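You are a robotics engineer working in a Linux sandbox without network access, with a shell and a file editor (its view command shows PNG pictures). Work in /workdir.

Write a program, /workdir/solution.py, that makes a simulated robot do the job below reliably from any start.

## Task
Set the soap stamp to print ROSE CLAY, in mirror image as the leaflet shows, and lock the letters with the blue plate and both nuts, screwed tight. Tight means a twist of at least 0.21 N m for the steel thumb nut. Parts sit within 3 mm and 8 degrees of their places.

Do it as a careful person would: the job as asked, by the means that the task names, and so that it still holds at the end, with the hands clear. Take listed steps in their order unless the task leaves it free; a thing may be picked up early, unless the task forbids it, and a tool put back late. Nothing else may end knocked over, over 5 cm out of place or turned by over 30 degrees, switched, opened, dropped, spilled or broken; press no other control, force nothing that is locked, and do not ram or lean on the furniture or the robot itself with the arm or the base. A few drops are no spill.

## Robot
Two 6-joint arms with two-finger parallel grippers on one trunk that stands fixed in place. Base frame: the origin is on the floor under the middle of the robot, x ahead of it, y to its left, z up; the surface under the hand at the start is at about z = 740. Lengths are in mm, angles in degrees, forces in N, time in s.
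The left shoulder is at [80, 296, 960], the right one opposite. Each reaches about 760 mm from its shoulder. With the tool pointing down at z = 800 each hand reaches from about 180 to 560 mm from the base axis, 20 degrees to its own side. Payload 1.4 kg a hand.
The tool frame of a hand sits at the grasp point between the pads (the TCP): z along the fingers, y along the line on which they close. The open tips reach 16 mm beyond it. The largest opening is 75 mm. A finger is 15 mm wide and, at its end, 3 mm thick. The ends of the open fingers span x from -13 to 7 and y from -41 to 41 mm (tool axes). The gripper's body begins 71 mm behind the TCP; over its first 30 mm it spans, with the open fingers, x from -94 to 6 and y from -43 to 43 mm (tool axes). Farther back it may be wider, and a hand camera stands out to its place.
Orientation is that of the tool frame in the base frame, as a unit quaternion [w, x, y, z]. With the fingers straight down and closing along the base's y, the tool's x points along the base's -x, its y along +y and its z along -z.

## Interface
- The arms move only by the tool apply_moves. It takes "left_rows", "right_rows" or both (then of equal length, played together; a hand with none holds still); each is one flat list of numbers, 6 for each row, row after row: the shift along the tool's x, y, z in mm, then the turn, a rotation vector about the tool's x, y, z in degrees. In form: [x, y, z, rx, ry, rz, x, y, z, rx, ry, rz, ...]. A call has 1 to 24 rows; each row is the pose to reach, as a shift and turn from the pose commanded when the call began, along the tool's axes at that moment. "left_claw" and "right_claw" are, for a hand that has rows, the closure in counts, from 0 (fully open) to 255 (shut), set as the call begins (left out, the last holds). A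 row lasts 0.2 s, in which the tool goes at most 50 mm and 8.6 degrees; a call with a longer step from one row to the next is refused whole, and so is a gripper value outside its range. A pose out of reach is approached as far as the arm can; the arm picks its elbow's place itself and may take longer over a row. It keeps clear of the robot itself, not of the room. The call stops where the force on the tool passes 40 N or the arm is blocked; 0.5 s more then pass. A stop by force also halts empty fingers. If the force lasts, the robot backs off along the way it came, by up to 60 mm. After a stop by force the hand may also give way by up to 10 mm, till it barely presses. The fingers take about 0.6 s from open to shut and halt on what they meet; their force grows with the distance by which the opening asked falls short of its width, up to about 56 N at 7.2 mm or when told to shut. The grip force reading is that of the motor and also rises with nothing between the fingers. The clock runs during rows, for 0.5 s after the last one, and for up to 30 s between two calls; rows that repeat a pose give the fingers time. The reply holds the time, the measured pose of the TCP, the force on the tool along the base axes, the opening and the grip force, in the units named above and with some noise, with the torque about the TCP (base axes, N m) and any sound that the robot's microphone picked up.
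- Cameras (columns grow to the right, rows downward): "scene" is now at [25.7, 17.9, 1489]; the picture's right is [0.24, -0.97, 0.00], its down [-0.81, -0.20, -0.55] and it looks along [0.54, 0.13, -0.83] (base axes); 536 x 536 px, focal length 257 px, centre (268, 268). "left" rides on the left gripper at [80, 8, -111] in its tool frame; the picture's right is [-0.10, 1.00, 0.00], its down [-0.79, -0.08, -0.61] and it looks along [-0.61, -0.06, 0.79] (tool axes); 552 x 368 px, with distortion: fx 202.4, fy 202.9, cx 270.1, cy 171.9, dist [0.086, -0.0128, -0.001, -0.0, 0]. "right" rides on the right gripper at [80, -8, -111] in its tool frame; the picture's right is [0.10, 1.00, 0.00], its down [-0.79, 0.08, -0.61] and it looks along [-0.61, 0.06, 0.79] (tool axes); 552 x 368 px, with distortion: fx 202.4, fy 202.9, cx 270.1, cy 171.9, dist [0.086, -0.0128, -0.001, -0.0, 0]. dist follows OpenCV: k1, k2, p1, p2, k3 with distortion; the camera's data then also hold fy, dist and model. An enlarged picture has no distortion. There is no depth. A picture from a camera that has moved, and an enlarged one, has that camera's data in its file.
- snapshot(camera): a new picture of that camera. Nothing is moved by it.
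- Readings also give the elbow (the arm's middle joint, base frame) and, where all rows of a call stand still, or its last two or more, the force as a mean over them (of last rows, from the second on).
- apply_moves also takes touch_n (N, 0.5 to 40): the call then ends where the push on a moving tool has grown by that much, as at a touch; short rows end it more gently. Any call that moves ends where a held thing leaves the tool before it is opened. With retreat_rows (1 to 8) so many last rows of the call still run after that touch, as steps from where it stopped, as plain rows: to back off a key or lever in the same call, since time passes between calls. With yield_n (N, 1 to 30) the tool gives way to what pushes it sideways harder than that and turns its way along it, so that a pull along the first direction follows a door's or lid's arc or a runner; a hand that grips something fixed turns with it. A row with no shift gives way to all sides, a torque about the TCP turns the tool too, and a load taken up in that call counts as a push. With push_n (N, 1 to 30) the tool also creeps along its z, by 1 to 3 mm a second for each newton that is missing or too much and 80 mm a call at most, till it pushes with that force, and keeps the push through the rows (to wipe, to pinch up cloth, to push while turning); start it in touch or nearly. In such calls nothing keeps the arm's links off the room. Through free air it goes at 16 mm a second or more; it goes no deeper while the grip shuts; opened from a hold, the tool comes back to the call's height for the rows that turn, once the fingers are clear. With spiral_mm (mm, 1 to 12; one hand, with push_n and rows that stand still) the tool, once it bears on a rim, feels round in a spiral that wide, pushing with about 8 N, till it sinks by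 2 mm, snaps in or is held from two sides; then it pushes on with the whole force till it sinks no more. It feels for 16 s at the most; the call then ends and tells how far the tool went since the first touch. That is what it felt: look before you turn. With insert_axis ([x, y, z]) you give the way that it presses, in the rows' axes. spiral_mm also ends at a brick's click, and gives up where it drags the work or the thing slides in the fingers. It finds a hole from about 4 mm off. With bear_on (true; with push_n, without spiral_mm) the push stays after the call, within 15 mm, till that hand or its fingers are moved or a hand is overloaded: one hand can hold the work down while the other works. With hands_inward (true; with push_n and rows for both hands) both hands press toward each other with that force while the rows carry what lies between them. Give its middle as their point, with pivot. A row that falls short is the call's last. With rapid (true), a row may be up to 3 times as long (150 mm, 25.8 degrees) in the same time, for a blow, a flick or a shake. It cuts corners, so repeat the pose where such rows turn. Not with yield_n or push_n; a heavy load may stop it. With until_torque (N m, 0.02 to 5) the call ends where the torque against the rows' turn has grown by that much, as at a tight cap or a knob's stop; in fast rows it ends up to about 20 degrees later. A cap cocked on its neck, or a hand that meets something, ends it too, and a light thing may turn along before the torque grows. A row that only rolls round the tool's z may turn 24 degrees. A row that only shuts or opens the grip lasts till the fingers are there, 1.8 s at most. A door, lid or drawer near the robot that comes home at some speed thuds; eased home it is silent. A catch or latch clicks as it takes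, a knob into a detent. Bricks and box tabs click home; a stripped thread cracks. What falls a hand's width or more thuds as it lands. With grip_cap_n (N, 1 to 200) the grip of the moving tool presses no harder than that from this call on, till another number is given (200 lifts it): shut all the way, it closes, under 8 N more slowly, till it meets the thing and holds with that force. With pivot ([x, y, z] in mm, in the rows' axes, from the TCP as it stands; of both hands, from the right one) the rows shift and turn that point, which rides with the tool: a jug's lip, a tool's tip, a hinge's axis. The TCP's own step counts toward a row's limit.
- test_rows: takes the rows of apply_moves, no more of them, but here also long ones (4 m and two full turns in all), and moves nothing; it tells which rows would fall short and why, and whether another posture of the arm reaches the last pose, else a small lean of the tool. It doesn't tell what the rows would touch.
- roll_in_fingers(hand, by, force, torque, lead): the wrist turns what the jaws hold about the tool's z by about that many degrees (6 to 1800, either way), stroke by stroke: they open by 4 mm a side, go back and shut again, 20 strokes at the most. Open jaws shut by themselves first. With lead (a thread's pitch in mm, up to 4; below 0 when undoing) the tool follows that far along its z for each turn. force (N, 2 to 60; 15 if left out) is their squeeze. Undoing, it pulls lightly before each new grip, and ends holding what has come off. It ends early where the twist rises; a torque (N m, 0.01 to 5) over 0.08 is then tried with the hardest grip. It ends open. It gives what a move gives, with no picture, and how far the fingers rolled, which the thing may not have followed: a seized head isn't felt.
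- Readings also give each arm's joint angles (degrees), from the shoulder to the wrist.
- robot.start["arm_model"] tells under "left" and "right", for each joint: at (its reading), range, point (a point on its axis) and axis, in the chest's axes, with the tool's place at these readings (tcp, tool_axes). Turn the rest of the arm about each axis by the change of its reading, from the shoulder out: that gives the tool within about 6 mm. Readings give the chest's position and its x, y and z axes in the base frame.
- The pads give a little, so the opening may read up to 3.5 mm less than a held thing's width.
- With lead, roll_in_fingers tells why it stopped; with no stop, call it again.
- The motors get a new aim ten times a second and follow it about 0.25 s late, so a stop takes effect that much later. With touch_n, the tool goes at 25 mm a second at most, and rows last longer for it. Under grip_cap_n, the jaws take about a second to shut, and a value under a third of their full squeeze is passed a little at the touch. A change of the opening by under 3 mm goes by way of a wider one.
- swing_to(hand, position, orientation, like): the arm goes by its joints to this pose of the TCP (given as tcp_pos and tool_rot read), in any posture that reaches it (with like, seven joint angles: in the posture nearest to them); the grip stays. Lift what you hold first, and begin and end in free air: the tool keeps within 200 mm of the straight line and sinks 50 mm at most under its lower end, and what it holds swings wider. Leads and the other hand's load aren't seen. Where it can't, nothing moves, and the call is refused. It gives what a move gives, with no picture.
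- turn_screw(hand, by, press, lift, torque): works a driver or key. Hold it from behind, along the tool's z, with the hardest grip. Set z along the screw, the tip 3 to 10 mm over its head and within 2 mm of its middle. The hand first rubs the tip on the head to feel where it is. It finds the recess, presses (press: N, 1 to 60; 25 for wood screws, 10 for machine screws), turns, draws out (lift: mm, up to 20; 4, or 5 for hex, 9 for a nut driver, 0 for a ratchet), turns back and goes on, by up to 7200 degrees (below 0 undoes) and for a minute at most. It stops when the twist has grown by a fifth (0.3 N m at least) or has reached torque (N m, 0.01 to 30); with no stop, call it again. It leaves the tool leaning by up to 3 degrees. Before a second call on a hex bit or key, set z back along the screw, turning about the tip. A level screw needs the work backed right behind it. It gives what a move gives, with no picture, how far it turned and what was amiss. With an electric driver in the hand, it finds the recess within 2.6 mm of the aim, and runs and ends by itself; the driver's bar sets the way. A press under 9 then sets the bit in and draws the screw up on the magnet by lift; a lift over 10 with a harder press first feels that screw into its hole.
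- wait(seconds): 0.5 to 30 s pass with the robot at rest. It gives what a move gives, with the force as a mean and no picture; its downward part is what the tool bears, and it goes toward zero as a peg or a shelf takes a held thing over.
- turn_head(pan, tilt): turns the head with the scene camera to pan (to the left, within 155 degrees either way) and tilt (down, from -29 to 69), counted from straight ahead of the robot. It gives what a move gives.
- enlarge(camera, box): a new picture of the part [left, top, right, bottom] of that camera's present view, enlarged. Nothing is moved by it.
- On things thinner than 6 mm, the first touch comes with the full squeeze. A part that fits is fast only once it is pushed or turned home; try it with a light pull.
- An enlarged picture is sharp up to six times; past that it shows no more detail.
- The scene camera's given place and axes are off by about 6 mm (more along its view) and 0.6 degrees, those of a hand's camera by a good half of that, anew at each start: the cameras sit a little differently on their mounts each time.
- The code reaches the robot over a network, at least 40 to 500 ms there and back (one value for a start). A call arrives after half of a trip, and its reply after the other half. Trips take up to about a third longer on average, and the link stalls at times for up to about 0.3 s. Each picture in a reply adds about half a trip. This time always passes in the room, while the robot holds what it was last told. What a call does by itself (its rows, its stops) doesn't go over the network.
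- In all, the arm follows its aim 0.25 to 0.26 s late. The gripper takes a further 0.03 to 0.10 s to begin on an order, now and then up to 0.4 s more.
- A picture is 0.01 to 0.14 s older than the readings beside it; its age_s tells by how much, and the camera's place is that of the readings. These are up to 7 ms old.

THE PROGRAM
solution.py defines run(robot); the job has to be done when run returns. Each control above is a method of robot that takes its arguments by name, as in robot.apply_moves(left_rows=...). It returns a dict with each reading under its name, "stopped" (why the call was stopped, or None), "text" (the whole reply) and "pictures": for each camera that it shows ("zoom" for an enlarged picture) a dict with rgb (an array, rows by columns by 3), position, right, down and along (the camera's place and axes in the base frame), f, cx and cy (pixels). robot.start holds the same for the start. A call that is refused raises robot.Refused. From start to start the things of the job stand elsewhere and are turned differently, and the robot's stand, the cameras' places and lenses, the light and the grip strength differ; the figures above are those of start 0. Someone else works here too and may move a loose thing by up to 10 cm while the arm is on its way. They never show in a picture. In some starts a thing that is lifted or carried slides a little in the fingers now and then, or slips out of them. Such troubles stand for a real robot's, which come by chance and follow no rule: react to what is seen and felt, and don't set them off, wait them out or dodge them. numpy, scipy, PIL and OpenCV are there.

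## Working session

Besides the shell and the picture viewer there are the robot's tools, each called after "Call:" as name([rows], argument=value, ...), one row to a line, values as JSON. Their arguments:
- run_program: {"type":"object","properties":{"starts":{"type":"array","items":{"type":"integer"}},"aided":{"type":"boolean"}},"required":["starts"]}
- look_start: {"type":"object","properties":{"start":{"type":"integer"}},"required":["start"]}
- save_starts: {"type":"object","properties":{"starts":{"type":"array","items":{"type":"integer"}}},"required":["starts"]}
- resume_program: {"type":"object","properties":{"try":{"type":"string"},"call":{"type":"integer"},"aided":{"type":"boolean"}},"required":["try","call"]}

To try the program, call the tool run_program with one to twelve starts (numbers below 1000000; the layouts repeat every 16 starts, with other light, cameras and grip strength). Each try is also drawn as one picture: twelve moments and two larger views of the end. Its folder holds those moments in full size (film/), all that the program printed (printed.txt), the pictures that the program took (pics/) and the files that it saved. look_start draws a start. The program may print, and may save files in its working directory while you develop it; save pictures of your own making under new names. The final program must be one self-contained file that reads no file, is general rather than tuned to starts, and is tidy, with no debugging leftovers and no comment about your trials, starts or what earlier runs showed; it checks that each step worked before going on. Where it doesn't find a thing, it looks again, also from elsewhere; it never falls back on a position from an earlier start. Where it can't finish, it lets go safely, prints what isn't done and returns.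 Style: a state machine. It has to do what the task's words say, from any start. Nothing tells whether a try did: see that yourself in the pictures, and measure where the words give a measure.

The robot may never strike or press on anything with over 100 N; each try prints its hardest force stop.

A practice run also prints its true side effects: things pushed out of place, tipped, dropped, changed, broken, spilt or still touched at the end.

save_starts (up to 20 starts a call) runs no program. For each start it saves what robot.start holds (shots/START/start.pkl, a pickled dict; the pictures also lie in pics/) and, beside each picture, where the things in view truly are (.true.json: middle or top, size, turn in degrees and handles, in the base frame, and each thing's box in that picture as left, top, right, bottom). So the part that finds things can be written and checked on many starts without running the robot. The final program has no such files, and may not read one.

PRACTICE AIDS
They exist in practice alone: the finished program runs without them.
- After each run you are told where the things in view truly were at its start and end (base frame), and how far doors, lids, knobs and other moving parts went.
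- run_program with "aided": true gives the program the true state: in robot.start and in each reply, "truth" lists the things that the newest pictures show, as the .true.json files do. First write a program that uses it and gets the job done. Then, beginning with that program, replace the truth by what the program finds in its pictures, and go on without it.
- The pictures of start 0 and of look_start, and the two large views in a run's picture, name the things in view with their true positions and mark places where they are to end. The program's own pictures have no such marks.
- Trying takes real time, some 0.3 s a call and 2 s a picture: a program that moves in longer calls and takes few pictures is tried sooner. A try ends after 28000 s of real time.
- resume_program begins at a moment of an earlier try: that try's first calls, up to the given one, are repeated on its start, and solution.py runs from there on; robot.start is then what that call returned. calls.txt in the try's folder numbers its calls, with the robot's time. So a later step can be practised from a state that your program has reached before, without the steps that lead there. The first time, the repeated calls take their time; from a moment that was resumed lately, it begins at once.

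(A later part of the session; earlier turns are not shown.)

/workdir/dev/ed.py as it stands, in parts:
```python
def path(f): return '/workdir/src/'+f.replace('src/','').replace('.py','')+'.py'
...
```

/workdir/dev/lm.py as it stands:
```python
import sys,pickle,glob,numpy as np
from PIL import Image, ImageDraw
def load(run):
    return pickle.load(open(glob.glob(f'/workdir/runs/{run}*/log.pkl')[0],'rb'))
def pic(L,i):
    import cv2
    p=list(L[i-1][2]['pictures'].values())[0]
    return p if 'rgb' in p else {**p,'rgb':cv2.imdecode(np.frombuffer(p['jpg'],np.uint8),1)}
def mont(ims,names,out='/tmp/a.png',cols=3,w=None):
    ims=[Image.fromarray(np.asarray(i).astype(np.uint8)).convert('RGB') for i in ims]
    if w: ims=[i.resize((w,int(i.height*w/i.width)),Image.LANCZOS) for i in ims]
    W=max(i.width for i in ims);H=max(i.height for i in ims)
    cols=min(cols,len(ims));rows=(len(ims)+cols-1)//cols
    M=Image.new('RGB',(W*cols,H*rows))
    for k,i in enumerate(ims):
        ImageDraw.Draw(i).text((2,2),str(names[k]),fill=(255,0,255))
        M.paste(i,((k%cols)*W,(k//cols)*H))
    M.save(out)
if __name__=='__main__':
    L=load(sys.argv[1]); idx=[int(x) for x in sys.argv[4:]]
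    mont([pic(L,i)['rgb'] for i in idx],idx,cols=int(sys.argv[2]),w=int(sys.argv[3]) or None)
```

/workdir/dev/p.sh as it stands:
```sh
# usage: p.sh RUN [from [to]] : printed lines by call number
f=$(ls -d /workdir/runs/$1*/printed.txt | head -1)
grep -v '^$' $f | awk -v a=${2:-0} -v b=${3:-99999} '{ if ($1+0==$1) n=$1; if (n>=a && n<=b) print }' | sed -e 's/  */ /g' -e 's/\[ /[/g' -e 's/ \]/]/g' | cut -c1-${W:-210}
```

Call:
resume_program(try="018_start7", call=472, aided=true)

```text
start 7: the program ran to its end; ended at 1069 s after 164 calls; force stops 0; side effects: none; picture: runs/019_start7/film.png
truly, at the start (base frame, mm): stamp holder middle [289.0, 150.0, 759.0], turned 88.0 degrees; letter r block middle [628.0, 168.0, 755.0], turned -140.0 degrees; letter o block middle [380.0, -25.0, 755.0], turned 119.0 degrees; letter s block middle [648.0, -16.0, 755.0], turned -3.0 degrees; letter e block middle [491.0, 10.0, 755.0], turned 107.0 degrees; letter c block middle [545.0, 438.0, 755.0], turned -2.0 degrees; letter l block middle [561.0, -31.0, 755.0], turned -136.0 degrees; letter a block middle [435.0, 203.0, 755.0], turned 149.0 degrees; letter y block middle [578.0, 32.0, 755.0], turned -9.0 degrees; keeper plate middle [481.0, -127.0, 759.0], turned -72.0 degrees; steel thumb nut middle [481.0, 180.0, 749.0], turned -28.0 degrees; steel thumb nut middle [538.0, 142.0, 749.0], turned 102.0 degrees; plate rest middle [481.0, -127.0, 748.0], turned -72.0 degrees; letter k block middle [468.0, 345.0, 755.0], turned -90.0 degrees; letter t block middle [598.0, 345.0, 755.0], turned -90.0 degrees
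truly, at the end (base frame, mm): stamp holder middle [289.0, 150.0, 759.0], turned 88.0 degrees; letter r block middle [272.0, 179.0, 766.0], turned 89.0 degrees; letter o block middle [272.0, 160.0, 766.0], turned 89.0 degrees; letter s block middle [271.0, 141.0, 766.0], turned -92.0 degrees; letter e block middle [271.0, 122.0, 766.0], turned 88.0 degrees; letter c block middle [306.0, 178.0, 766.0], turned 89.0 degrees; letter l block middle [306.0, 159.0, 766.0], turned 89.0 degrees; letter a block middle [305.0, 140.0, 766.0], turned 89.0 degrees; letter y block middle [305.0, 121.0, 766.0], turned 88.0 degrees; keeper plate middle [289.0, 150.0, 766.0], turned -92.0 degrees; steel thumb nut middle [291.0, 222.0, 778.0], turned 33.0 degrees; steel thumb nut middle [287.0, 78.0, 780.0], turned -96.0 degrees; letter k block middle [468.0, 345.0, 755.0], turned -90.0 degrees; letter t block middle [598.0, 345.0, 755.0], turned -90.0 degrees
```

```bash
cd /workdir; sh dev/p.sh 019_start7 | grep -v 'letter [ROSECLAY] .*brass\|innov\|refit' | cut -c1-190 | head -150
```

```text
2 STATE survey None
3 704.5s l n2 {'left_claw': 0} [251.3 480.1 961.6] err [1.3 0.1 1.6] [-0.1 -0.1 0.1] F [0.3 0.5 0.1] op 75.0 
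4 fingers left [-3.64 -0.97 4.21 0.01 -0. -0.01] 1.0
5 706.0s r n2 {'right_claw': 0} [248.2 -478.3 960.6] err [-1.8 1.7 0.6] [-0.1 0.5 -0.1] F [0.9 -0.6 1.] op 75.0 
6 fingers right [1.28 1.06 -3.7 -0.01 0. 0.] 0.98
16 plate 0.99 [-273.34 -203.02 10.01 -0.35 0.16 19.01]
16 SURVEY holder(289,156,740,89) plate(482,-121,756,108) rest(482,-121,740,108) R*(273,185,751,89) O*(272,166,751,89) S*(272,147,751,89) E*(271,128,751,89) C*(307,184,751,89) L*(306,165,751,
16 STATE decide None
16 MOVE plate right 0.86 tilt 10.0 None
16 STATE pick plate
17 717.9s r n22 {} [280.5 146.1 868.9] err [-1.8 3.6 3.9] [0.2 0.1 0.] F [1.1 3.1 1.3] op 75.0 
18 sight holder 45 0.96 87 [-9.73 -1.77 0.31 0.23 0.77 -1.08]
19 721.5s r n12 {'right_claw': 0} [478.2 -121.5 806.6] err [-4.5 1.2 -0.3] [-0.4 0.1 0.] F [-1. -0.6 0.9] op 75.0 
20 sight plate 15 0.99 198 [-2.24 -0.44 -1.3 0.32 1.02 0.26]
21 723.8s r n6 {} [484.5 -120.5 774.1] err [-3. 3.6 2.3] [0.3 0.1 0.2] F [-0.4 0.2 0.3] op 75.0 
22 724.9s r n2 {} [482.8 -122.2 769.7] err [-3.2 4.4 0.6] [0.2 0.2 0.2] F [1.2 1.2 0.3] op 75.0 
23 727.4s r n8 {'grip_cap_n': 200, 'right_claw': 255} [480.8 -122.8 844.6] err [-5.2 3.8 -6.7] [-0.3 1.1 0.2] F [-1. 0. -1.8] op 57.3 
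23 STATE deliver plate
23 STATE set_plate plate
24 731.0s r n14 {} [332.7 154.2 828.1] err [-5. 0.8 -4.7] [-0.5 1.2 0.4] F [-0.6 -1.5 0.] op 57.3 
25 held plate 0.76 186 [-0.98 0.48 -0.04 0.34 -0.03 -0.2] open 57.3
26 sight holder 12 0.96 31 [0.62 -0.29 0.65 -0.02 -0.06 -0.11]
27 733.6s r n6 {} [278.4 156.8 816.2] err [-4.8 1.2 -1.6] [-0.2 1. 0.2] F [-1.5 -4.6 -0.1] op 57.3 
27 hover est-plan [0.4 0. 3.1] true-est [1.3 0.2 -1.] tilt 21/21
28 739.2s r n24 {} [280.5 155.3 798.9] err [-2.7 8.7 15.9] [1.4 -0.9 0.3] F [-2.3 -3.5 4.4] op 57.3 
29 744.5s r n23 {} [287.4 156. 780.1] err [1.9 11.6 24.6] [2.1 -1.3 0.1] F [-1.4 -4.1 7.5] op 57.3 
29 SUNK [-0.31 2.18 2.31 0.33 0.73 0.07]
30 745.6s r n2 {} [287.1 157.2 780.3] err [-0.3 1.2 24.9] [0. -0.6 -0.] F [-5.2 -11.1 7.8] op 57.3 
31 748.9s r n8 {'right_claw': 10} [285.8 156.8 813.7] err [-1.6 0.8 -1.7] [-0.4 0. -0.3] F [-3.5 -7.1 -0.4] op 72.2 
32 sight holder 8 0.86 160 [-0.61 1.5 1.68 -0.82 -0.41 0.1]
32 STATE decide plate
32 MOVE nut 1 left 0.0 tilt 10.0 None
32 STATE pick nut 1
33 754.5s r n22 {'right_claw': 0} [249.2 -476. 958.7] err [-0.8 3.9 -1.2] [0.2 0.2 0.] F [2.3 -1.6 0.9] op 75.0 
34 757.8s l n13 {} [275.7 163.5 867.4] err [0.2 -0.8 2.4] [-0. -0.3 -0.3] F [0.2 -0.1 2.1] op 75.0 
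35 sight holder 45 0.52 173 [-27.18 1.1 -6.58 2.37 1.96 -0.42]
36 761.4s l n12 {'left_claw': 85} [540.6 148.2 815.4] err [2.6 -1. 8.4] [0. -0.8 -0.2] F [0. -0. 1.7] op 50.0 
37 sight nut 1 15 0.94 60 [-6.43 13.66 8.41 -0.54 -0.09 -0.]
37 STATE decide nut 1
37 MOVE nut 1 left 0.01 tilt 10.0 None
37 STATE pick nut 1
38 764.7s l n10 {'left_claw': 85} [532.2 156.8 811.6] err [0.1 -1.7 4.6] [0.2 -0.3 -0.5] F [-3.8 1. 0.4] op 50.0 
39 sight nut 1 15 0.93 60 [0.22 0.53 0.49 -0.36 -0.04 0.]
40 767.4s l n8 {} [532.6 158.2 763.5] err [0.6 -2.3 6.2] [0.1 -0.4 -0.2] F [0.2 -0.7 0.6] op 50.0 
41 769.9s l n8 {'grip_cap_n': 200, 'left_claw': 255} [531.2 160.4 851.8] err [-2. 0.2 -1.3] [0.4 0.3 -0.4] F [-1.8 0.9 -1.3] op 28.1 
41 STATE deliver nut 1
41 STATE start_nut nut 1
42 773.2s l n13 {} [285.7 83.5 823.1] err [-0.2 1.3 2.5] [-0. 0. -0.4] F [-0.5 0.4 0.5] op 28.1 
43 held nut 1 0.99 51 [0.31 -0.22 2.08 -0.07 0.05 -0.] open 28.1
44 sight holder 12 0.8 138 [9.98 5.35 6.55 0.57 0.01 1.4]
45 775.6s l n5 {} [284.4 86.3 804.5] err [-0.6 0.5 2.5] [-0.3 -0.2 -0.4] F [-0.1 0. -0.8] op 28.1 
46 sight holder 8 0.9 121 [-0.78 0.15 0.89 0.21 0.87 -0.02]
46 hover est-plan [-1.3 0.5 -0.8] true-est [-0.8 -0.1 -0.2] tilt 0/1
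47 780.3s l n18 {} [283.5 86. 797.8] err [3. 6.1 4.5] [1.5 -1.2 -0.] F [1.5 0.8 2.3] op 28.1 
48 784.4s l n17 {} [282.3 91.8 800.2] err [2.9 -4.1 11.] [-1.1 -0.6 -0.] F [-4.5 6.2 7.1] op 28.1 
49 788.6s l n17 {} [286.8 92.6 798.8] err [4.7 -2.7 9.5] [-0.4 -1.5 0.2] F [-2.1 1.3 5.1] op 28.1 
49 SUNK [2.99 0.95 8.36 -0.9 -0.27 127.93]
50 790.0s l n4 {} [286.9 92.6 799.7] err [-7.8 7.2 -10.9] [1.5 1.7 -0.] F [-1.1 1.4 -8.3] op 28.1 
50 PULL 0.9 [2.95 0.79 9.28 -0.91 -0.07 127.95]
51 791.2s l n2 {} [287.4 92.9 799.3] err [0.6 0.3 0.5] [-0.1 -0.1 0.] F [0.6 -1.6 -0.2] op 28.1 
52 793.7s l n8 {'left_claw': 112} [286.5 93.4 832.6] err [-0.5 1. -1.3] [0.2 0.1 -0.1] F [-0.6 0.2 -0.4] op 42.0 
52 STATE tighten nut 1
53 797.9s l n17 {'left_claw': 112} [243.5 123.3 863.] err [-2. 0.3 0.9] [-0. 0.1 -0.7] F [0.5 0. 0.7] op 42.0 
54 801.8s l n16 {'left_claw': 112} [284.1 85.7 831.4] err [-1.1 -1.5 2.6] [-0. -0.1 -0.4] F [-0.3 -0.2 1.4] op 42.0 
55 sight holder 12 0.84 138 [-1. 0.4 0.75 0.69 0.67 -0.15]
56 804.2s l n7 {} [285.9 87.8 794.3] err [-0.3 -1.1 3.] [0.1 -0.2 -0.3] F [-0.8 -0.6 1.3] op 42.0 
57 807.8s l n14 {'rapid': True, 'grip_cap_n': 30, 'until_torque': 0.3, 'left_claw': 255} [286.2 91.6 796.] err [-1.5 1.6 2.1] [0.4 0.2 -0.1] F [4.5 -3.6 0.7] op 28.7 
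57 STROKE 0 [0.05, 0.11, 0.04] [1.69 1.61 2.14 -0.28 -0.41 127.55]
58 811.3s l n13 {'rapid': True, 'left_claw': 112} [284.7 87.6 793.6] err [-0.5 0.3 -0.2] [0.3 0.1 -0.5] F [1.2 -1.1 -1.4] op 42.7 
59 815.5s l n14 {'rapid': True, 'grip_cap_n': 30, 'until_torque': 0.3, 'left_claw': 255} [286.9 92.2 796.8] err [-0.8 2.2 2.8] [0.8 -0.1 -0.2] F [-1.6 1.5 1.3] op 28.1 
59 STROKE 1 [-0.25, -0.27, 0.09] [2.48 0.74 2.92 -0.99 -0.29 127.49]
60 818.9s l n13 {'rapid': True, 'left_claw': 112} [284.2 87.9 794.] err [-1. 0.6 0.2] [0.2 0. -0.5] F [0.5 -1.1 -0.3] op 42.2 
61 823.2s l n14 {'rapid': True, 'grip_cap_n': 30, 'until_torque': 0.3, 'left_claw': 255} [287.1 92.3 796.2] err [-0.6 2.3 2.3] [0.7 0.1 0.2] F [2.4 -1.1 0.7] op 28.4 
61 STROKE 2 [-0.08, -0.09, 0.06] [2.54 0.66 2.38 -0.71 -0.43 127.86]
62 826.7s l n13 {'rapid': True, 'left_claw': 112} [284.5 87.3 793.6] err [-0.7 -0. -0.2] [0.3 0.1 -0.6] F [-1.4 1.3 1.1] op 42.3 
63 831.5s l n14 {'rapid': True, 'grip_cap_n': 30, 'until_torque': 0.3, 'left_claw': 255} [287. 92.7 795.7] err [-0.7 2.7 1.7] [0.8 -0. 0.3] F [-4.7 3.7 2.2] op 28.6 
63 STROKE 3 [-0.27, -0.29, 0.12] [3. 0.73 1.81 -0.91 -0.43 127.96]
64 835.0s l n13 {'rapid': True, 'left_claw': 112} [284.4 87.4 793.9] err [-0.8 0.1 0.1] [0.1 -0.1 -0.3] F [1.2 -0.9 0.] op 42.5 
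65 839.1s l n14 {'rapid': True, 'grip_cap_n': 30, 'until_torque': 0.3, 'left_claw': 255} [286.6 92.1 795.9] err [-1.1 2.1 1.9] [0.9 -0.2 0.2] F [-3.7 4.2 -0.9] op 28.1 
65 STROKE 4 [-0.43, -0.3, 0.11] [2.39 0.98 2.05 -1.1 -0.21 127.86]
66 843.0s l n13 {'rapid': True, 'left_claw': 112} [284.7 86.9 794.2] err [-0.5 -0.4 0.4] [0. -0.2 -0.3] F [0.6 -1.5 -1.] op 42.0 
67 847.1s l n14 {'rapid': True, 'grip_cap_n': 30, 'until_torque': 0.3, 'left_claw': 255} [287.5 92.7 796.1] err [-0.2 2.7 2.1] [0.8 -0.3 -0.] F [0.1 -0.2 1.7] op 28.6 
67 STROKE 5 [-0.22, -0.16, 0.08] [2.97 0.11 2.25 -1. -0.1 127.62]
68 850.8s l n13 {'rapid': True, 'left_claw': 112} [284.2 88. 793.4] err [-1. 0.7 -0.4] [0.2 -0.1 -0.5] F [1.3 -0.4 -0.2] op 42.5 
69 855.1s l n14 {'rapid': True, 'grip_cap_n': 30, 'until_torque': 0.3, 'left_claw': 255} [286.2 91.6 795.7] err [-1.5 1.6 1.8] [0.5 0. 0.4] F [5.1 -3.2 -0.7] op 28.1 
69 STROKE 6 [0.1, 0.11, -0.05] [1.72 1.5 1.88 -0.5 -0.23 128.03]
70 858.6s l n13 {'rapid': True, 'left_claw': 112} [284.7 87.4 793.7] err [-0.4 0.1 -0.1] [0. 0.1 -0.5] F [0.9 -1.1 -0.7] op 42.0 
71 862.5s l n14 {'rapid': True, 'grip_cap_n': 30, 'until_torque': 0.3, 'left_claw': 255} [285.9 90.5 796.7] err [2. -0.5 3.8] [5.4 3.6 131.7] F [0.7 -0.4 -0.4] op 27.7 stopped in row 8 (left
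71 STROKE 7 [-0.04, 0.08, -0.07] [1.24 -1.6 2.89 -0.06 -0.16 -100.01]
72 864.3s l n5 {'grip_cap_n': 200, 'left_claw': 255} [285.4 90.3 796.8] err [0.7 -0.3 0.] [-0.2 0.1 2.5] F [1.4 -1.9 -0.1] op 27.5 
72 TWIST [0.11, -0.07, 0.25]
73 866.0s l n5 {'grip_cap_n': 200, 'left_claw': 255} [285.4 90.3 796.7] err [1.2 -0.1 -0.2] [-0.1 -0.1 2.8] F [-0.5 0.2 0.6] op 27.5 
73 TWIST [0.15, -0.07, 0.27]
74 868.4s l n7 {'rapid': True, 'left_claw': 112} [284.1 87.1 792.7] err [-1.1 -0.2 -1.1] [0. 0.2 0.4] F [-0.1 -0.1 -0.5] op 42.5 
75 871.0s l n14 {'rapid': True, 'grip_cap_n': 30, 'until_torque': 0.3, 'left_claw': 255} [284.4 89. 793.1] err [0.3 0.4 2.7] [7. 4.8 176.8] F [1.2 -1. -0.2] op 28.2 stopped in row 7 (left ha
75 STROKE 8 [0.09, -0.03, -0.09] [1.24 0.08 -0.76 -0.09 -0.4 -55.24]
76 872.7s l n5 {'grip_cap_n': 200, 'left_claw': 255} [284. 88.6 793.1] err [0.7 -0.7 0.] [-0.2 0.1 2.3] F [-0. -0.7 -0.2] op 28.1 
76 TWIST [0.08, -0.05, 0.28]
77 874.5s l n5 {'grip_cap_n': 200, 'left_claw': 255} [284. 88.5 793.3] err [1.1 -0.4 0.1] [-0.1 -0.1 2.5] F [-0.3 0.2 1.1] op 28.1 
77 TWIST [-0.16, -0.1, 0.29]
78 876.4s l n5 {'rapid': True, 'left_claw': 112} [285.2 87.1 792.5] err [0.1 -0.2 -1.3] [-0. 0.3 0.3] F [-1.3 1.9 0.2] op 42.2 
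79 879.7s l n14 {'rapid': True, 'grip_cap_n': 30, 'until_torque': 0.3, 'left_claw': 255} [283.6 90.5 795.1] err [-0.2 0.2 3.1] [6.6 4.5 145.7] F [2.1 -1.9 0.3] op 28.1 stopped in row 8 (left
79 STROKE 9 [0.0, 0.01, -0.08] [1.59 0.87 1.28 0.23 0.4 -86.06]
80 881.5s l n5 {'grip_cap_n': 200, 'left_claw': 255} [283.1 90.3 795.1] err [0.6 -0.5 -0.1] [-0.2 0.1 2.3] F [-0.2 -0.5 -0.1] op 27.7 
80 TWIST [0.16, -0.05, 0.25]
81 883.1s l n5 {'grip_cap_n': 200, 'left_claw': 255} [282.8 90.2 795.4] err [0.8 -0.4 0.1] [-0.1 -0.1 2.5] F [0.9 -1.2 -0.1] op 27.7 
81 TWIST [0.09, -0.07, 0.33]
82 885.2s l n6 {'rapid': True, 'left_claw': 112} [284.6 86.1 792.4] err [-0.6 -1.2 -1.4] [-0.1 0.1 -0.1] F [0.3 0. -1.] op 42.7 
83 888.2s l n14 {'rapid': True, 'grip_cap_n': 30, 'until_torque': 0.3, 'left_claw': 255} [284.3 89.6 794.4] err [0.3 0.5 3.5] [6.6 5. 165.8] F [0.4 -0.5 0.6] op 28.2 stopped in row 7 (left h
83 STROKE 10 [0.05, 0.0, -0.03] [1.43 0.07 0.57 -0.28 -0.08 -66.12]
84 889.8s l n5 {'grip_cap_n': 200, 'left_claw': 255} [283.7 89.3 794.5] err [0.6 -0.6 0.] [-0.1 0.1 2.5] F [-1.6 1.4 0.2] op 28.1 
84 TWIST [0.1, -0.1, 0.28]
85 891.5s l n5 {'grip_cap_n': 200, 'left_claw': 255} [283.7 89.5 794.6] err [1.1 -0.2 0.] [-0.1 -0.1 2.6] F [-0.8 -0.6 0.4] op 28.1 
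85 TWIST [0.18, -0.13, 0.34]
86 893.4s l n5 {'rapid': True, 'left_claw': 112} [283.9 86.5 793.] err [-1.3 -0.8 -0.8] [0.3 0.2 0.2] F [-2.5 2.8 -1.] op 42.2 
87 895.8s l n14 {'rapid': True, 'grip_cap_n': 30, 'until_torque': 0.3, 'left_claw': 255} [284.1 87.4 793.7] err [-0.3 -0.4 3.9] [-6.6 -4.4 -164.7] F [-0.5 2.5 0.2] op 28.1 stopped in row 6 (
87 STROKE 11 [-0.13, -0.1, -0.17] [0.15 0.79 -0.12 -0.04 -0.46 -37.31]
88 897.5s l n5 {'grip_cap_n': 200, 'left_claw': 255} [284.1 87.5 793.8] err [1.2 -0.2 0.] [-0.2 -0.3 3.] F [1.3 -1.5 -0.] op 27.5 
88 TWIST [0.1, 0.1, 0.3]
89 899.3s l n5 {'grip_cap_n': 200, 'left_claw': 255} [284.1 87.6 793.8] err [1.2 -0.1 0.] [-0.1 -0.1 3.5] F [0.5 -0.7 0.1] op 27.5 
89 TWIST [0.13, 0.16, 0.3]
90 901.0s l n4 {'rapid': True, 'left_claw': 112} [284.2 86.5 794.6] err [-1. -0.8 0.8] [-0. 0.3 0.7] F [-1. 0.8 -0.2] op 42.5 
91 903.5s l n14 {'rapid': True, 'grip_cap_n': 30, 'until_torque': 0.3, 'left_claw': 255} [283.8 87.7 794.] err [-0.4 -0.4 4.1] [-7.8 -5.2 -172.2] F [0.6 0. 0.6] op 28.2 stopped in row 7 (lef
91 STROKE 12 [-0.16, -0.12, -0.11] [0.11 1.13 0.13 0.34 0.11 -44.77]
92 905.2s l n5 {'grip_cap_n': 200, 'left_claw': 255} [283.6 87.8 793.9] err [1. -0.2 -0.1] [-0.4 -0.1 2.5] F [-0.6 -1.4 1.] op 27.9 
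92 TWIST [0.29, -0.11, 0.32]
93 906.9s l n5 {'grip_cap_n': 200, 'left_claw': 255} [283.3 87.5 794.] err [0.9 -0.5 0.] [-0.3 -0.2 3.] F [2. -3.1 -0.] op 27.9 
93 TWIST [0.29, -0.05, 0.37]
94 908.7s l n4 {'rapid': True, 'left_claw': 112} [283.8 86.6 793.4] err [-1.3 -0.7 -0.3] [-0.6 0.4 0.1] F [-1.7 1.9 -0.4] op 41.8 
95 911.4s l n14 {'rapid': True, 'grip_cap_n': 30, 'until_torque': 0.3, 'left_claw': 255} [283.7 87.8 793.8] err [-0.5 -0.5 3.7] [-7.5 -5.6 -177.3] F [1.7 -0.2 -0.1] op 28.2 stopped in row 7 
95 STROKE 13 [-0.08, -0.09, -0.11] [0.02 1.02 -0.07 -0.06 0.12 -49.81]
96 913.1s l n5 {'grip_cap_n': 200, 'left_claw': 255} [283.2 87.8 793.8] err [0.7 -0.3 0.] [-0.3 0.1 2.8] F [-0.9 -0.3 0.2] op 28.1 
96 TWIST [0.19, 0.01, 0.35]
97 914.8s l n5 {'grip_cap_n': 200, 'left_claw': 255} [283.1 87.8 793.8] err [1.2 -0.3 0.] [-0.2 -0. 3.1] F [-1.3 0. 0.7] op 28.1 
97 TWIST [0.17, 0.0, 0.38]
98 916.7s l n5 {'rapid': True, 'left_claw': 112} [284.4 87.5 793.9] err [-0.7 0.2 0.2] [-0.1 0.5 0.3] F [0.2 1.8 -0.1] op 42.0 
99 919.4s l n14 {'rapid': True, 'grip_cap_n': 30, 'until_torque': 0.3, 'left_claw': 255} [284.4 88.7 794.2] err [0.3 0.1 4.] [7.7 5.7 177.1] F [1.4 0. -0.7] op 28.4 stopped in row 7 (left ha
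99 STROKE 14 [-0.01, -0.03, -0.12] [0.71 0.33 0.41 0.05 0.28 -54.9]
100 921.1s l n5 {'grip_cap_n': 200, 'left_claw': 255} [284. 88.5 794.3] err [0.7 -0.4 0.] [0.1 0.1 2.7] F [-3.2 2.6 0.5] op 28.1 
100 TWIST [-0.32, -0.18, 0.34]
101 922.9s l n5 {'grip_cap_n': 200, 'left_claw': 255} [283.8 88.5 794.4] err [1. -0.3 0.] [-0. -0. 3.3] F [-2.3 2. 0.] op 28.1 
101 TWIST [-0.35, -0.37, 0.43]
102 925.2s l n7 {'left_claw': 112} [282.2 90.5 837.9] err [-0.9 1.7 -1.8] [0.3 0.1 0.6] F [-0.4 1.1 -3.5] op 42.2 
102 STATE check_nut nut 1
103 sight holder 8 0.8 176 [-1.78 2.7 2.88 1.43 0.98 -0.41]
103 stud -72.0 0.96 0.0 [0.47 -0.02 2.11]
103 STATE decide nut 1
103 MOVE nut 2 left 0.01 tilt 10.0 None
103 STATE pick nut 2
104 928.7s l n12 {'left_claw': 85} [480.1 188.3 807.7] err [-0.6 0.6 0.7] [0.3 0. 0.4] F [1.8 -0.3 0.3] op 50.2 
```

```bash
cd /workdir; sh dev/p.sh 019_start7 104 | grep -v 'letter [ROSECLAY] .*brass\|innov\|refit\|rapid' | cut -c1-170 | head -60; python3 - <<'E'
import sys; sys.path.insert(0,'dev')
from h import *
L=load('019_start7')
for i in list(range(28,33))+list(range(46,54))+list(range(57,104,2))+[len(L)]:
    r=L[i-1][2]
    print(i,[ (t['name'][:3],t.get('centre'),t.get('yaw'),t.get('tilt')) for t in r.get('truth',[]) if 'keeper' in t['name'] or ('nut' in t['name'] and t['centre'][0]<350)], r.get('sound',''), [l for l in r['text'].split('\n') if 'sound' in l or 'hear' in l])
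E
```

```text
104 928.7s l n12 {'left_claw': 85} [480.1 188.3 807.7] err [-0.6 0.6 0.7] [0.3 0. 0.4] F [1.8 -0.3 0.3] op 50.2 
105 sight nut 2 15 0.94 60 [-5.3 8.8 -0.75 -0.3 -0.35 0.]
106 931.2s l n7 {} [479. 193.2 763.2] err [1.3 0.7 2.] [0.2 -0.3 0.4] F [0.8 0.4 0.3] op 50.2 
107 932.3s l n2 {} [476.2 193.2 760.7] err [0.4 0.8 0.8] [0.3 -0.1 0.3] F [1.3 0.5 0.] op 50.2 
108 934.8s l n8 {'grip_cap_n': 200, 'left_claw': 255} [473.8 192.8 848.7] err [-2.6 0.3 -4.6] [0.3 0.6 0.2] F [-1.2 -0.9 -1.6] op 28.2 
108 STATE deliver nut 2
108 STATE start_nut nut 2
109 938.9s l n17 {} [286.5 228. 819.3] err [-0.6 -1.7 1.6] [0.1 0. 0.3] F [0.7 0.3 0.2] op 28.2 
110 held nut 2 0.98 50 [0.43 -0.27 1.15 -0.41 -0.52 0.] open 28.2
111 sight holder 12 0.8 106 [1.65 0.79 0.38 1.04 -0.45 -0.09]
112 941.4s l n5 {} [287.5 231.2 801.4] err [-0.1 -0.6 0.4] [0.5 -0. 0.5] F [-0.9 0. -0.3] op 28.2 
113 sight holder 8 0.85 80 [-0.24 0.29 -0.05 1.27 -0.45 0.26]
113 hover est-plan [0.9 -0.7 -1.1] true-est [-0.9 0.2 1.1] tilt 0/0
114 946.0s l n18 {} [285. 229.5 795.4] err [7.8 4.6 3.4] [1.6 -1.9 0.7] F [-1.8 1.1 4.2] op 28.2 
115 950.1s l n17 {} [283.2 234. 796.4] err [4.8 -2. 6.1] [-0.5 -1.3 1.2] F [-2.7 3.5 5.4] op 28.2 
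116 954.2s l n17 {} [287.1 237.7 796.4] err [5.4 -0.5 6.] [0.6 -1.4 0.8] F [-0.7 -0.1 6.] op 28.2 
116 SUNK [2.19 1.56 7.84 -1.26 -0.34 155.01]
117 955.7s l n4 {} [287.2 237.1 797.1] err [-9.4 1.9 -7.] [0.5 1.8 0.3] F [-0.2 1.5 -6.4] op 28.2 
117 PULL 0.6 [1.64 1.43 8.47 -1.48 -0.11 155.29]
118 956.7s l n2 {} [287. 237.5 796.8] err [-0.2 -0.3 0.3] [0.1 -0.2 0.4] F [-0.7 0.5 0.5] op 28.2 
119 959.2s l n8 {'left_claw': 112} [286. 237.5 829.4] err [-1.4 -0.3 -2.2] [0.5 0.3 0.3] F [-0.2 0.2 -1.6] op 42.3 
119 STATE tighten nut 2
120 963.4s l n17 {'left_claw': 112} [236.9 244.5 861.2] err [-1.4 -1.4 0.1] [0.2 0.1 0.2] F [-2.2 -0.1 -0.5] op 42.3 
121 967.3s l n16 {'left_claw': 112} [287.2 230.5 830.6] err [0.2 -0.8 1.8] [0. 0. 0.3] F [0.7 -0.4 1.2] op 42.3 
122 sight holder 12 0.85 91 [0.55 -0.41 0.03 0.43 -0.17 0.15]
123 969.8s l n7 {} [286.7 230.8 793.7] err [-0.5 -1.8 1.7] [-0.1 -0.1 0.3] F [-0.7 0.7 0.7] op 42.3 
124 STROKE 0 [-0.05, -0.27, 0.07] [1.37 1.81 0.63 -0.88 -0.43 154.99]
126 STROKE 1 [-0.13, -0.25, 0.09] [0.95 1.87 1.09 -0.45 -0.46 155.25]
128 STROKE 2 [-0.06, -0.29, 0.06] [1.45 1.87 1.21 -0.77 -0.55 154.98]
130 STROKE 3 [-0.11, 0.06, 0.08] [0.97 1.49 0.92 -0.88 -0.43 154.99]
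132 STROKE 4 [-0.04, -0.08, 0.08] [1.67 1.44 -0.08 -0.88 -0.44 154.98]
134 STROKE 5 [0.02, -0.19, 0.05] [0.99 1.86 -0.24 -0.54 -0.76 154.71]
136 STROKE 6 [-0.02, -0.25, 0.14] [0.92 1.93 1.11 -0.66 -0.46 155.4]
138 STROKE 7 [-0.16, -0.03, -0.1] [0.65 0.55 -0.1 -0.07 -0.12 -60.23]
139 1027.4s l n5 {'grip_cap_n': 200, 'left_claw': 255} [284.9 233.1 793.8] err [0.9 -0.3 0.] [-0.1 -0. 2.2] F [0.4 -0.1 0.1] op 27.5 
139 TWIST [0.0, 0.0, 0.17]
140 1029.1s l n5 {'grip_cap_n': 200, 'left_claw': 255} [285. 233. 793.8] err [1.3 -0.1 -0.1] [0. -0.2 2.7] F [1.4 0.7 -0.] op 27.5 
140 TWIST [-0.04, 0.09, 0.22]
142 STROKE 8 [-0.14, -0.37, -0.01] [-0.13 0.8 -0.48 0.05 -0.24 -21.56]
143 1035.7s l n5 {'grip_cap_n': 200, 'left_claw': 255} [285.8 232. 793.2] err [1.1 0.4 -0.1] [-0.2 -0.1 0.4] F [-1.5 0.9 0.4] op 27.5 
143 TWIST [-0.18, -0.29, 0.09]
144 1037.4s l n5 {'grip_cap_n': 200, 'left_claw': 255} [285.5 231.8 793.2] err [0.9 -0.1 0.] [-0.1 -0.2 0.4] F [0.5 0.5 0.2] op 27.5 
144 TWIST [-0.2, -0.14, 0.02]
146 STROKE 9 [0.12, 0.22, 0.08] [1.63 1.12 0.73 -0.1 -0.56 154.63]
148 STROKE 10 [0.0, -0.22, 0.07] [1.93 1.2 0.65 -0.43 -0.63 154.3]
150 STROKE 11 [-0.05, 0.16, -0.07] [2.95 1.66 2.02 0.81 0.55 -132.2]
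151 1059.7s l n5 {'grip_cap_n': 200, 'left_claw': 255} [284.6 237. 795.8] err [0.9 -0.7 -0.1] [-0.2 -0.1 3.] F [-0.8 -1.5 -0.1] op 27.7 
151 TWIST [0.17, -0.4, 0.43]
152 1062.0s l n7 {'left_claw': 112} [281.8 240. 840.5] err [-2.1 1.9 -0.8] [0.2 0.3 0.3] F [-0.5 0.3 -0.9] op 41.7 
152 STATE check_nut nut 2
153 sight holder 8 0.9 138 [3.16 2.7 5.28 0.83 -0. 0.13]
153 stud 72.0 0.95 0.0 [0.08 -0.25 0.15]
153 STATE decide nut 2
153 STATE survey nut 2
154 1065.0s l n10 {'left_claw': 0} [247.5 479.6 959.7] err [-2.5 -0.4 -0.2] [-0.3 0.1 0.3] F [-1.1 -0.9 -1.2] op 74.6 
164 plate 0.57 [0.55 -2.91 17.83 3.14 -1.52 0.01]
164 stud 72.0 0.79 0.0 [-0.14 -0.15 0.56]
164 stud -72.0 0.92 0.0 [-0.39 0.3 2.9]
164 SURVEY holder(288,156,740,89) plate*(288,156,763,89) rest(482,-121,740,108) R*(272,184,751,89) O*(272,165,751,89) S*(271,146,751,89) E*(271,127,751,89) C*(306,184,751
164 STATE decide nut 2
28 [('kee', [283.0, 151.0, 788.0], -92.0, 22)]  []
29 [('kee', [289.0, 151.0, 769.0], -92.0, 0)]  []
30 [('kee', [289.0, 151.0, 769.0], -92.0, 1)]  []
31 [('kee', [288.0, 149.0, 768.0], -92.0, 0)]  []
32 [('kee', [288.0, 149.0, 768.0], -92.0, 0)]  []
46 [('kee', [288.0, 149.0, 768.0], -92.0, 0), ('ste', [286.0, 76.0, 791.0], 139.0, 1)]  []
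47 [('kee', [288.0, 149.0, 768.0], -92.0, 0), ('ste', [286.0, 78.0, 786.0], 139.0, 0)]  []
48 [('kee', [288.0, 149.0, 768.0], -92.0, 0), ('ste', [286.0, 78.0, 785.0], 65.0, 0)]  []
49 [('kee', [288.0, 149.0, 768.0], -92.0, 0), ('ste', [287.0, 78.0, 785.0], -62.0, 0)]  []
50 [('kee', [288.0, 149.0, 768.0], -92.0, 0), ('ste', [287.0, 78.0, 785.0], -62.0, 0)]  []
51 [('kee', [288.0, 149.0, 768.0], -92.0, 0), ('ste', [287.0, 78.0, 785.0], -62.0, 0)]  []
52 [('kee', [288.0, 149.0, 768.0], -92.0, 0), ('ste', [286.0, 78.0, 785.0], -62.0, 0)]  []
53 [('kee', [288.0, 149.0, 768.0], -92.0, 0), ('ste', [286.0, 78.0, 785.0], -62.0, 0)]  []
57 [('kee', [288.0, 149.0, 768.0], -92.0, 0), ('ste', [286.0, 78.0, 784.0], 99.0, 0)]  []
59 [('kee', [288.0, 149.0, 768.0], -92.0, 0), ('ste', [286.0, 78.0, 784.0], -100.0, 0)]  []
61 [('kee', [288.0, 149.0, 768.0], -92.0, 0), ('ste', [286.0, 78.0, 783.0], 59.0, 0)]  []
63 [('kee', [288.0, 149.0, 768.0], -92.0, 0), ('ste', [287.0, 78.0, 782.0], -139.0, 0)]  []
65 [('kee', [288.0, 149.0, 768.0], -92.0, 0), ('ste', [287.0, 78.0, 782.0], 21.0, 0)]  []
67 [('kee', [288.0, 149.0, 768.0], -92.0, 0), ('ste', [287.0, 78.0, 781.0], -179.0, 0)]  []
69 [('kee', [289.0, 149.0, 768.0], -92.0, 0), ('ste', [287.0, 78.0, 780.0], -12.0, 0)]  []
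71 [('kee', [288.0, 149.0, 768.0], -92.0, 0), ('ste', [287.0, 78.0, 780.0], -56.0, 0)]  []
73 [('kee', [289.0, 149.0, 768.0], -92.0, 0), ('ste', [287.0, 78.0, 780.0], -60.0, 0)]  []
75 [('kee', [288.0, 149.0, 768.0], -92.0, 0), ('ste', [287.0, 78.0, 780.0], -64.0, 0)]  []
77 [('kee', [289.0, 149.0, 768.0], -92.0, 0), ('ste', [287.0, 78.0, 780.0], -68.0, 0)]  []
79 [('kee', [289.0, 149.0, 768.0], -92.0, 0), ('ste', [287.0, 78.0, 780.0], -69.0, 0)]  []
81 [('kee', [289.0, 149.0, 768.0], -92.0, 0), ('ste', [287.0, 78.0, 780.0], -73.0, 0)]  []
83 [('kee', [288.0, 149.0, 768.0], -92.0, 0), ('ste', [287.0, 78.0, 780.0], -75.0, 0)]  []
85 [('kee', [289.0, 149.0, 768.0], -92.0, 0), ('ste', [287.0, 78.0, 780.0], -78.0, 0)]  []
87 [('kee', [288.0, 149.0, 768.0], -92.0, 0), ('ste', [287.0, 78.0, 780.0], -83.0, 0)]  []
89 [('kee', [289.0, 149.0, 768.0], -92.0, 0), ('ste', [287.0, 78.0, 780.0], -85.0, 0)]  []
91 [('kee', [288.0, 149.0, 768.0], -92.0, 0), ('ste', [287.0, 78.0, 780.0], -86.0, 0)]  []
93 [('kee', [289.0, 149.0, 768.0], -92.0, 0), ('ste', [287.0, 78.0, 780.0], -89.0, 0)]  []
95 [('kee', [288.0, 149.0, 768.0], -92.0, 0), ('ste', [287.0, 78.0, 780.0], -90.0, 0)]  []
97 [('kee', [289.0, 149.0, 768.0], -92.0, 0), ('ste', [287.0, 78.0, 780.0], -93.0, 0)]  []
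99 [('kee', [288.0, 149.0, 768.0], -92.0, 0), ('ste', [287.0, 78.0, 780.0], -94.0, 0)]  []
101 [('kee', [289.0, 149.0, 768.0], -92.0, 0), ('ste', [287.0, 78.0, 780.0], -96.0, 0)]  []
103 [('kee', [289.0, 149.0, 768.0], -92.0, 0), ('ste', [287.0, 78.0, 780.0], -96.0, 0)]  []
164 [('kee', [289.0, 150.0, 766.0], -92.0, 0), ('ste', [291.0, 222.0, 778.0], 33.0, 0), ('ste', [287.0, 78.0, 780.0], -96.0, 0)]  []
```

View /workdir/runs/019_start7/film.png

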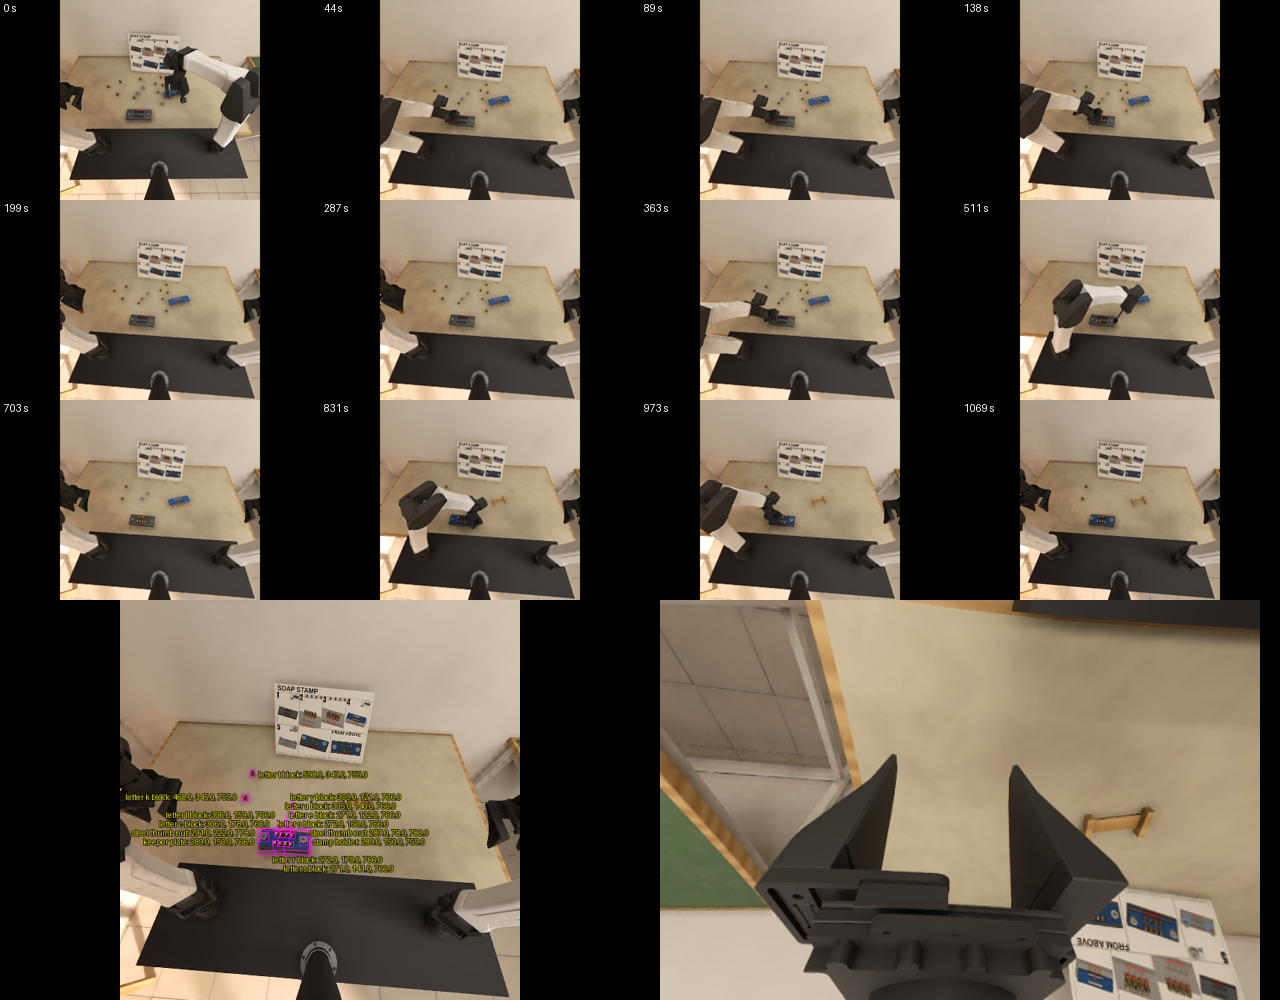

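```bash
cd /workdir; python3 - <<'E'
import sys; sys.path.insert(0,'dev')
from h import *
L=load('019_start7')
for i in (16,26,28,29,30,31,32,44,103,113,122,138,140,142,144,150,153,164):
    r=L[i-1][2]
    print(i,' '.join(f"{t['name'][7] if 'letter' in t['name'] else t['name'][:3]}:{t['foot_top_z'][0]:.0f}-{t['foot_top_z'][1]:.0f}/{t.get('tilt')}" for t in r.get('truth',[]) if t['centre'][0]<350))
E
python3 dev/lm.py 019_start7 3 520 26 32 44 103 122 153
```

```text
16 sta:740-777/0 r:751-782/0 o:751-782/0 s:751-782/0 e:751-782/0 c:751-782/0 l:751-782/0 a:751-782/0 y:751-782/0
26 sta:740-777/0 r:751-782/0 o:751-782/0 s:751-782/0 e:751-782/0 c:751-782/0 l:751-782/0 a:751-782/0 y:751-782/0 kee:802-829/21
28 sta:740-777/0 r:751-782/0 o:751-782/0 s:751-782/0 e:751-782/0 c:751-782/0 l:751-782/0 a:751-782/0 y:751-782/0 kee:774-802/22
29 sta:740-777/0 r:751-782/0 o:751-782/0 s:751-782/0 e:751-782/0 c:751-782/0 l:751-782/0 a:751-782/0 y:751-782/0 kee:765-772/0
30 sta:740-777/0 r:751-782/0 o:751-782/0 s:751-782/0 e:751-782/0 c:751-782/0 l:751-782/0 a:751-782/0 y:751-782/0 kee:765-773/1
31 sta:740-777/0 r:751-782/0 o:751-782/0 s:751-782/0 e:751-782/0 c:751-782/0 l:751-782/0 a:751-782/0 y:751-782/0 kee:765-771/0
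32 sta:740-777/0 r:751-782/0 o:751-782/0 s:751-782/0 e:751-782/0 c:751-782/0 l:751-782/0 a:751-782/0 y:751-782/0 kee:765-771/0
44 sta:740-777/0 r:751-782/0 o:751-782/0 s:751-782/0 e:751-782/0 c:751-782/0 l:751-782/0 a:751-782/0 y:751-782/0 kee:765-771/0 ste:796-815/1
103 sta:740-777/0 r:751-782/0 o:751-782/0 s:751-782/0 e:751-782/0 c:751-782/0 l:751-782/0 a:751-782/0 y:751-782/0 kee:765-772/0 ste:771-789/0
113 sta:740-777/0 r:751-782/0 o:751-782/0 s:751-782/0 e:751-782/0 c:751-782/0 l:751-782/0 a:751-782/0 y:751-782/0 kee:765-772/0 ste:783-801/0 ste:771-789/0
122 sta:740-777/0 r:751-782/0 o:751-782/0 s:751-782/0 e:751-782/0 c:751-782/0 l:751-782/0 a:751-782/0 y:751-782/0 kee:765-772/0 ste:776-794/0 ste:771-789/0
138 sta:740-777/0 r:751-782/0 o:751-782/0 s:751-782/0 e:751-782/0 c:751-782/0 l:751-782/0 a:751-782/0 y:751-782/0 kee:765-771/0 ste:771-789/0 ste:771-789/0
140 sta:740-777/0 r:751-782/0 o:751-782/0 s:751-782/0 e:751-782/0 c:751-782/0 l:751-782/0 a:751-782/0 y:751-782/0 kee:765-771/0 ste:771-789/0 ste:771-789/0
142 sta:740-777/0 r:751-782/0 o:751-782/0 s:751-782/0 e:751-782/0 c:751-782/0 l:751-782/0 a:751-782/0 y:751-782/0 kee:763-769/0 ste:771-789/0 ste:771-789/0
144 sta:740-777/0 r:751-782/0 o:751-782/0 s:751-782/0 e:751-782/0 c:751-782/0 l:751-782/0 a:751-782/0 y:751-782/0 kee:763-769/0 ste:771-789/0 ste:771-789/0
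150 sta:740-777/0 r:751-782/0 o:751-782/0 s:751-782/0 e:751-782/0 c:751-782/0 l:751-782/0 a:751-782/0 y:751-782/0 kee:763-769/0 ste:769-787/0 ste:771-789/0
153 sta:740-777/0 r:751-782/0 o:751-782/0 s:751-782/0 e:751-782/0 c:751-782/0 l:751-782/0 a:751-782/0 y:751-782/0 kee:763-769/0 ste:769-787/0 ste:771-789/0
164 sta:740-777/0 r:751-782/0 o:751-782/0 s:751-782/0 e:751-782/0 c:751-782/0 l:751-782/0 a:751-782/0 y:751-782/0 kee:763-769/0 ste:769-787/0 ste:771-789/0
```

View /tmp/a.png

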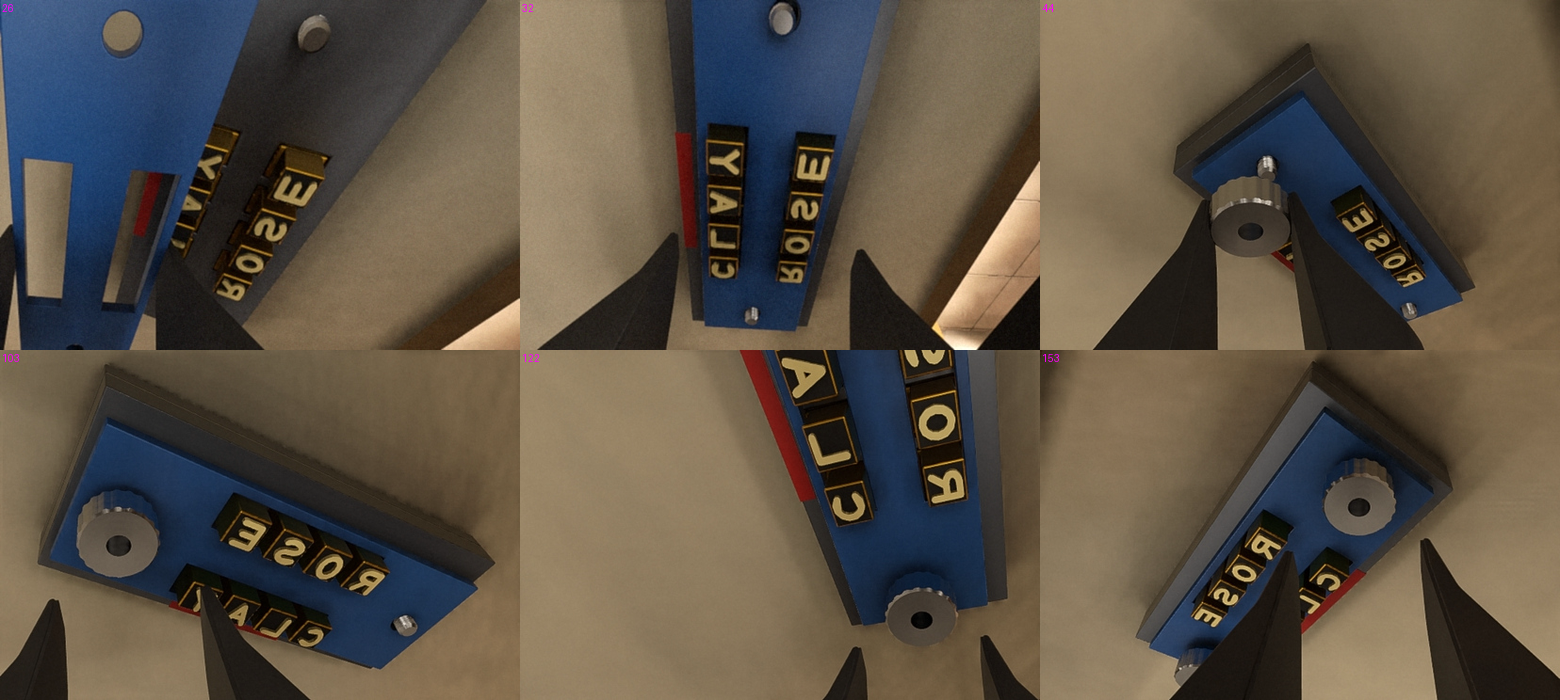

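```bash
cd /workdir; python3 - <<'E'
import sys; sys.path.insert(0,'dev')
from h import *
A=load('018_start7'); B=load('019_start7')
def c(L,i,box,k):
    im=pic(L,i)['rgb']; print(im.shape); H,W=im.shape[:2]; x0,y0,x1,y1=[int(v*W/520) for v in box]
    im=cv2.resize(np.ascontiguousarray(im[y0:y1,x0:x1]),(500,500),interpolation=cv2.INTER_CUBIC); return (255*(im/255.)**.55).astype(np.uint8)
mont([c(A,29,(215,35,325,145),4),c(A,20,(190,70,360,240),4),c(B,26,(220,120,350,250),4),c(B,32,(220,0,300,80),4),c(B,44,(180,120,280,220),4),c(B,103,(410,230,500,320),4)],list('abcdef'),cols=3)
E
```

```text
(372, 552, 3)
(372, 552, 3)
(372, 552, 3)
(372, 552, 3)
(372, 552, 3)
(372, 552, 3)
```

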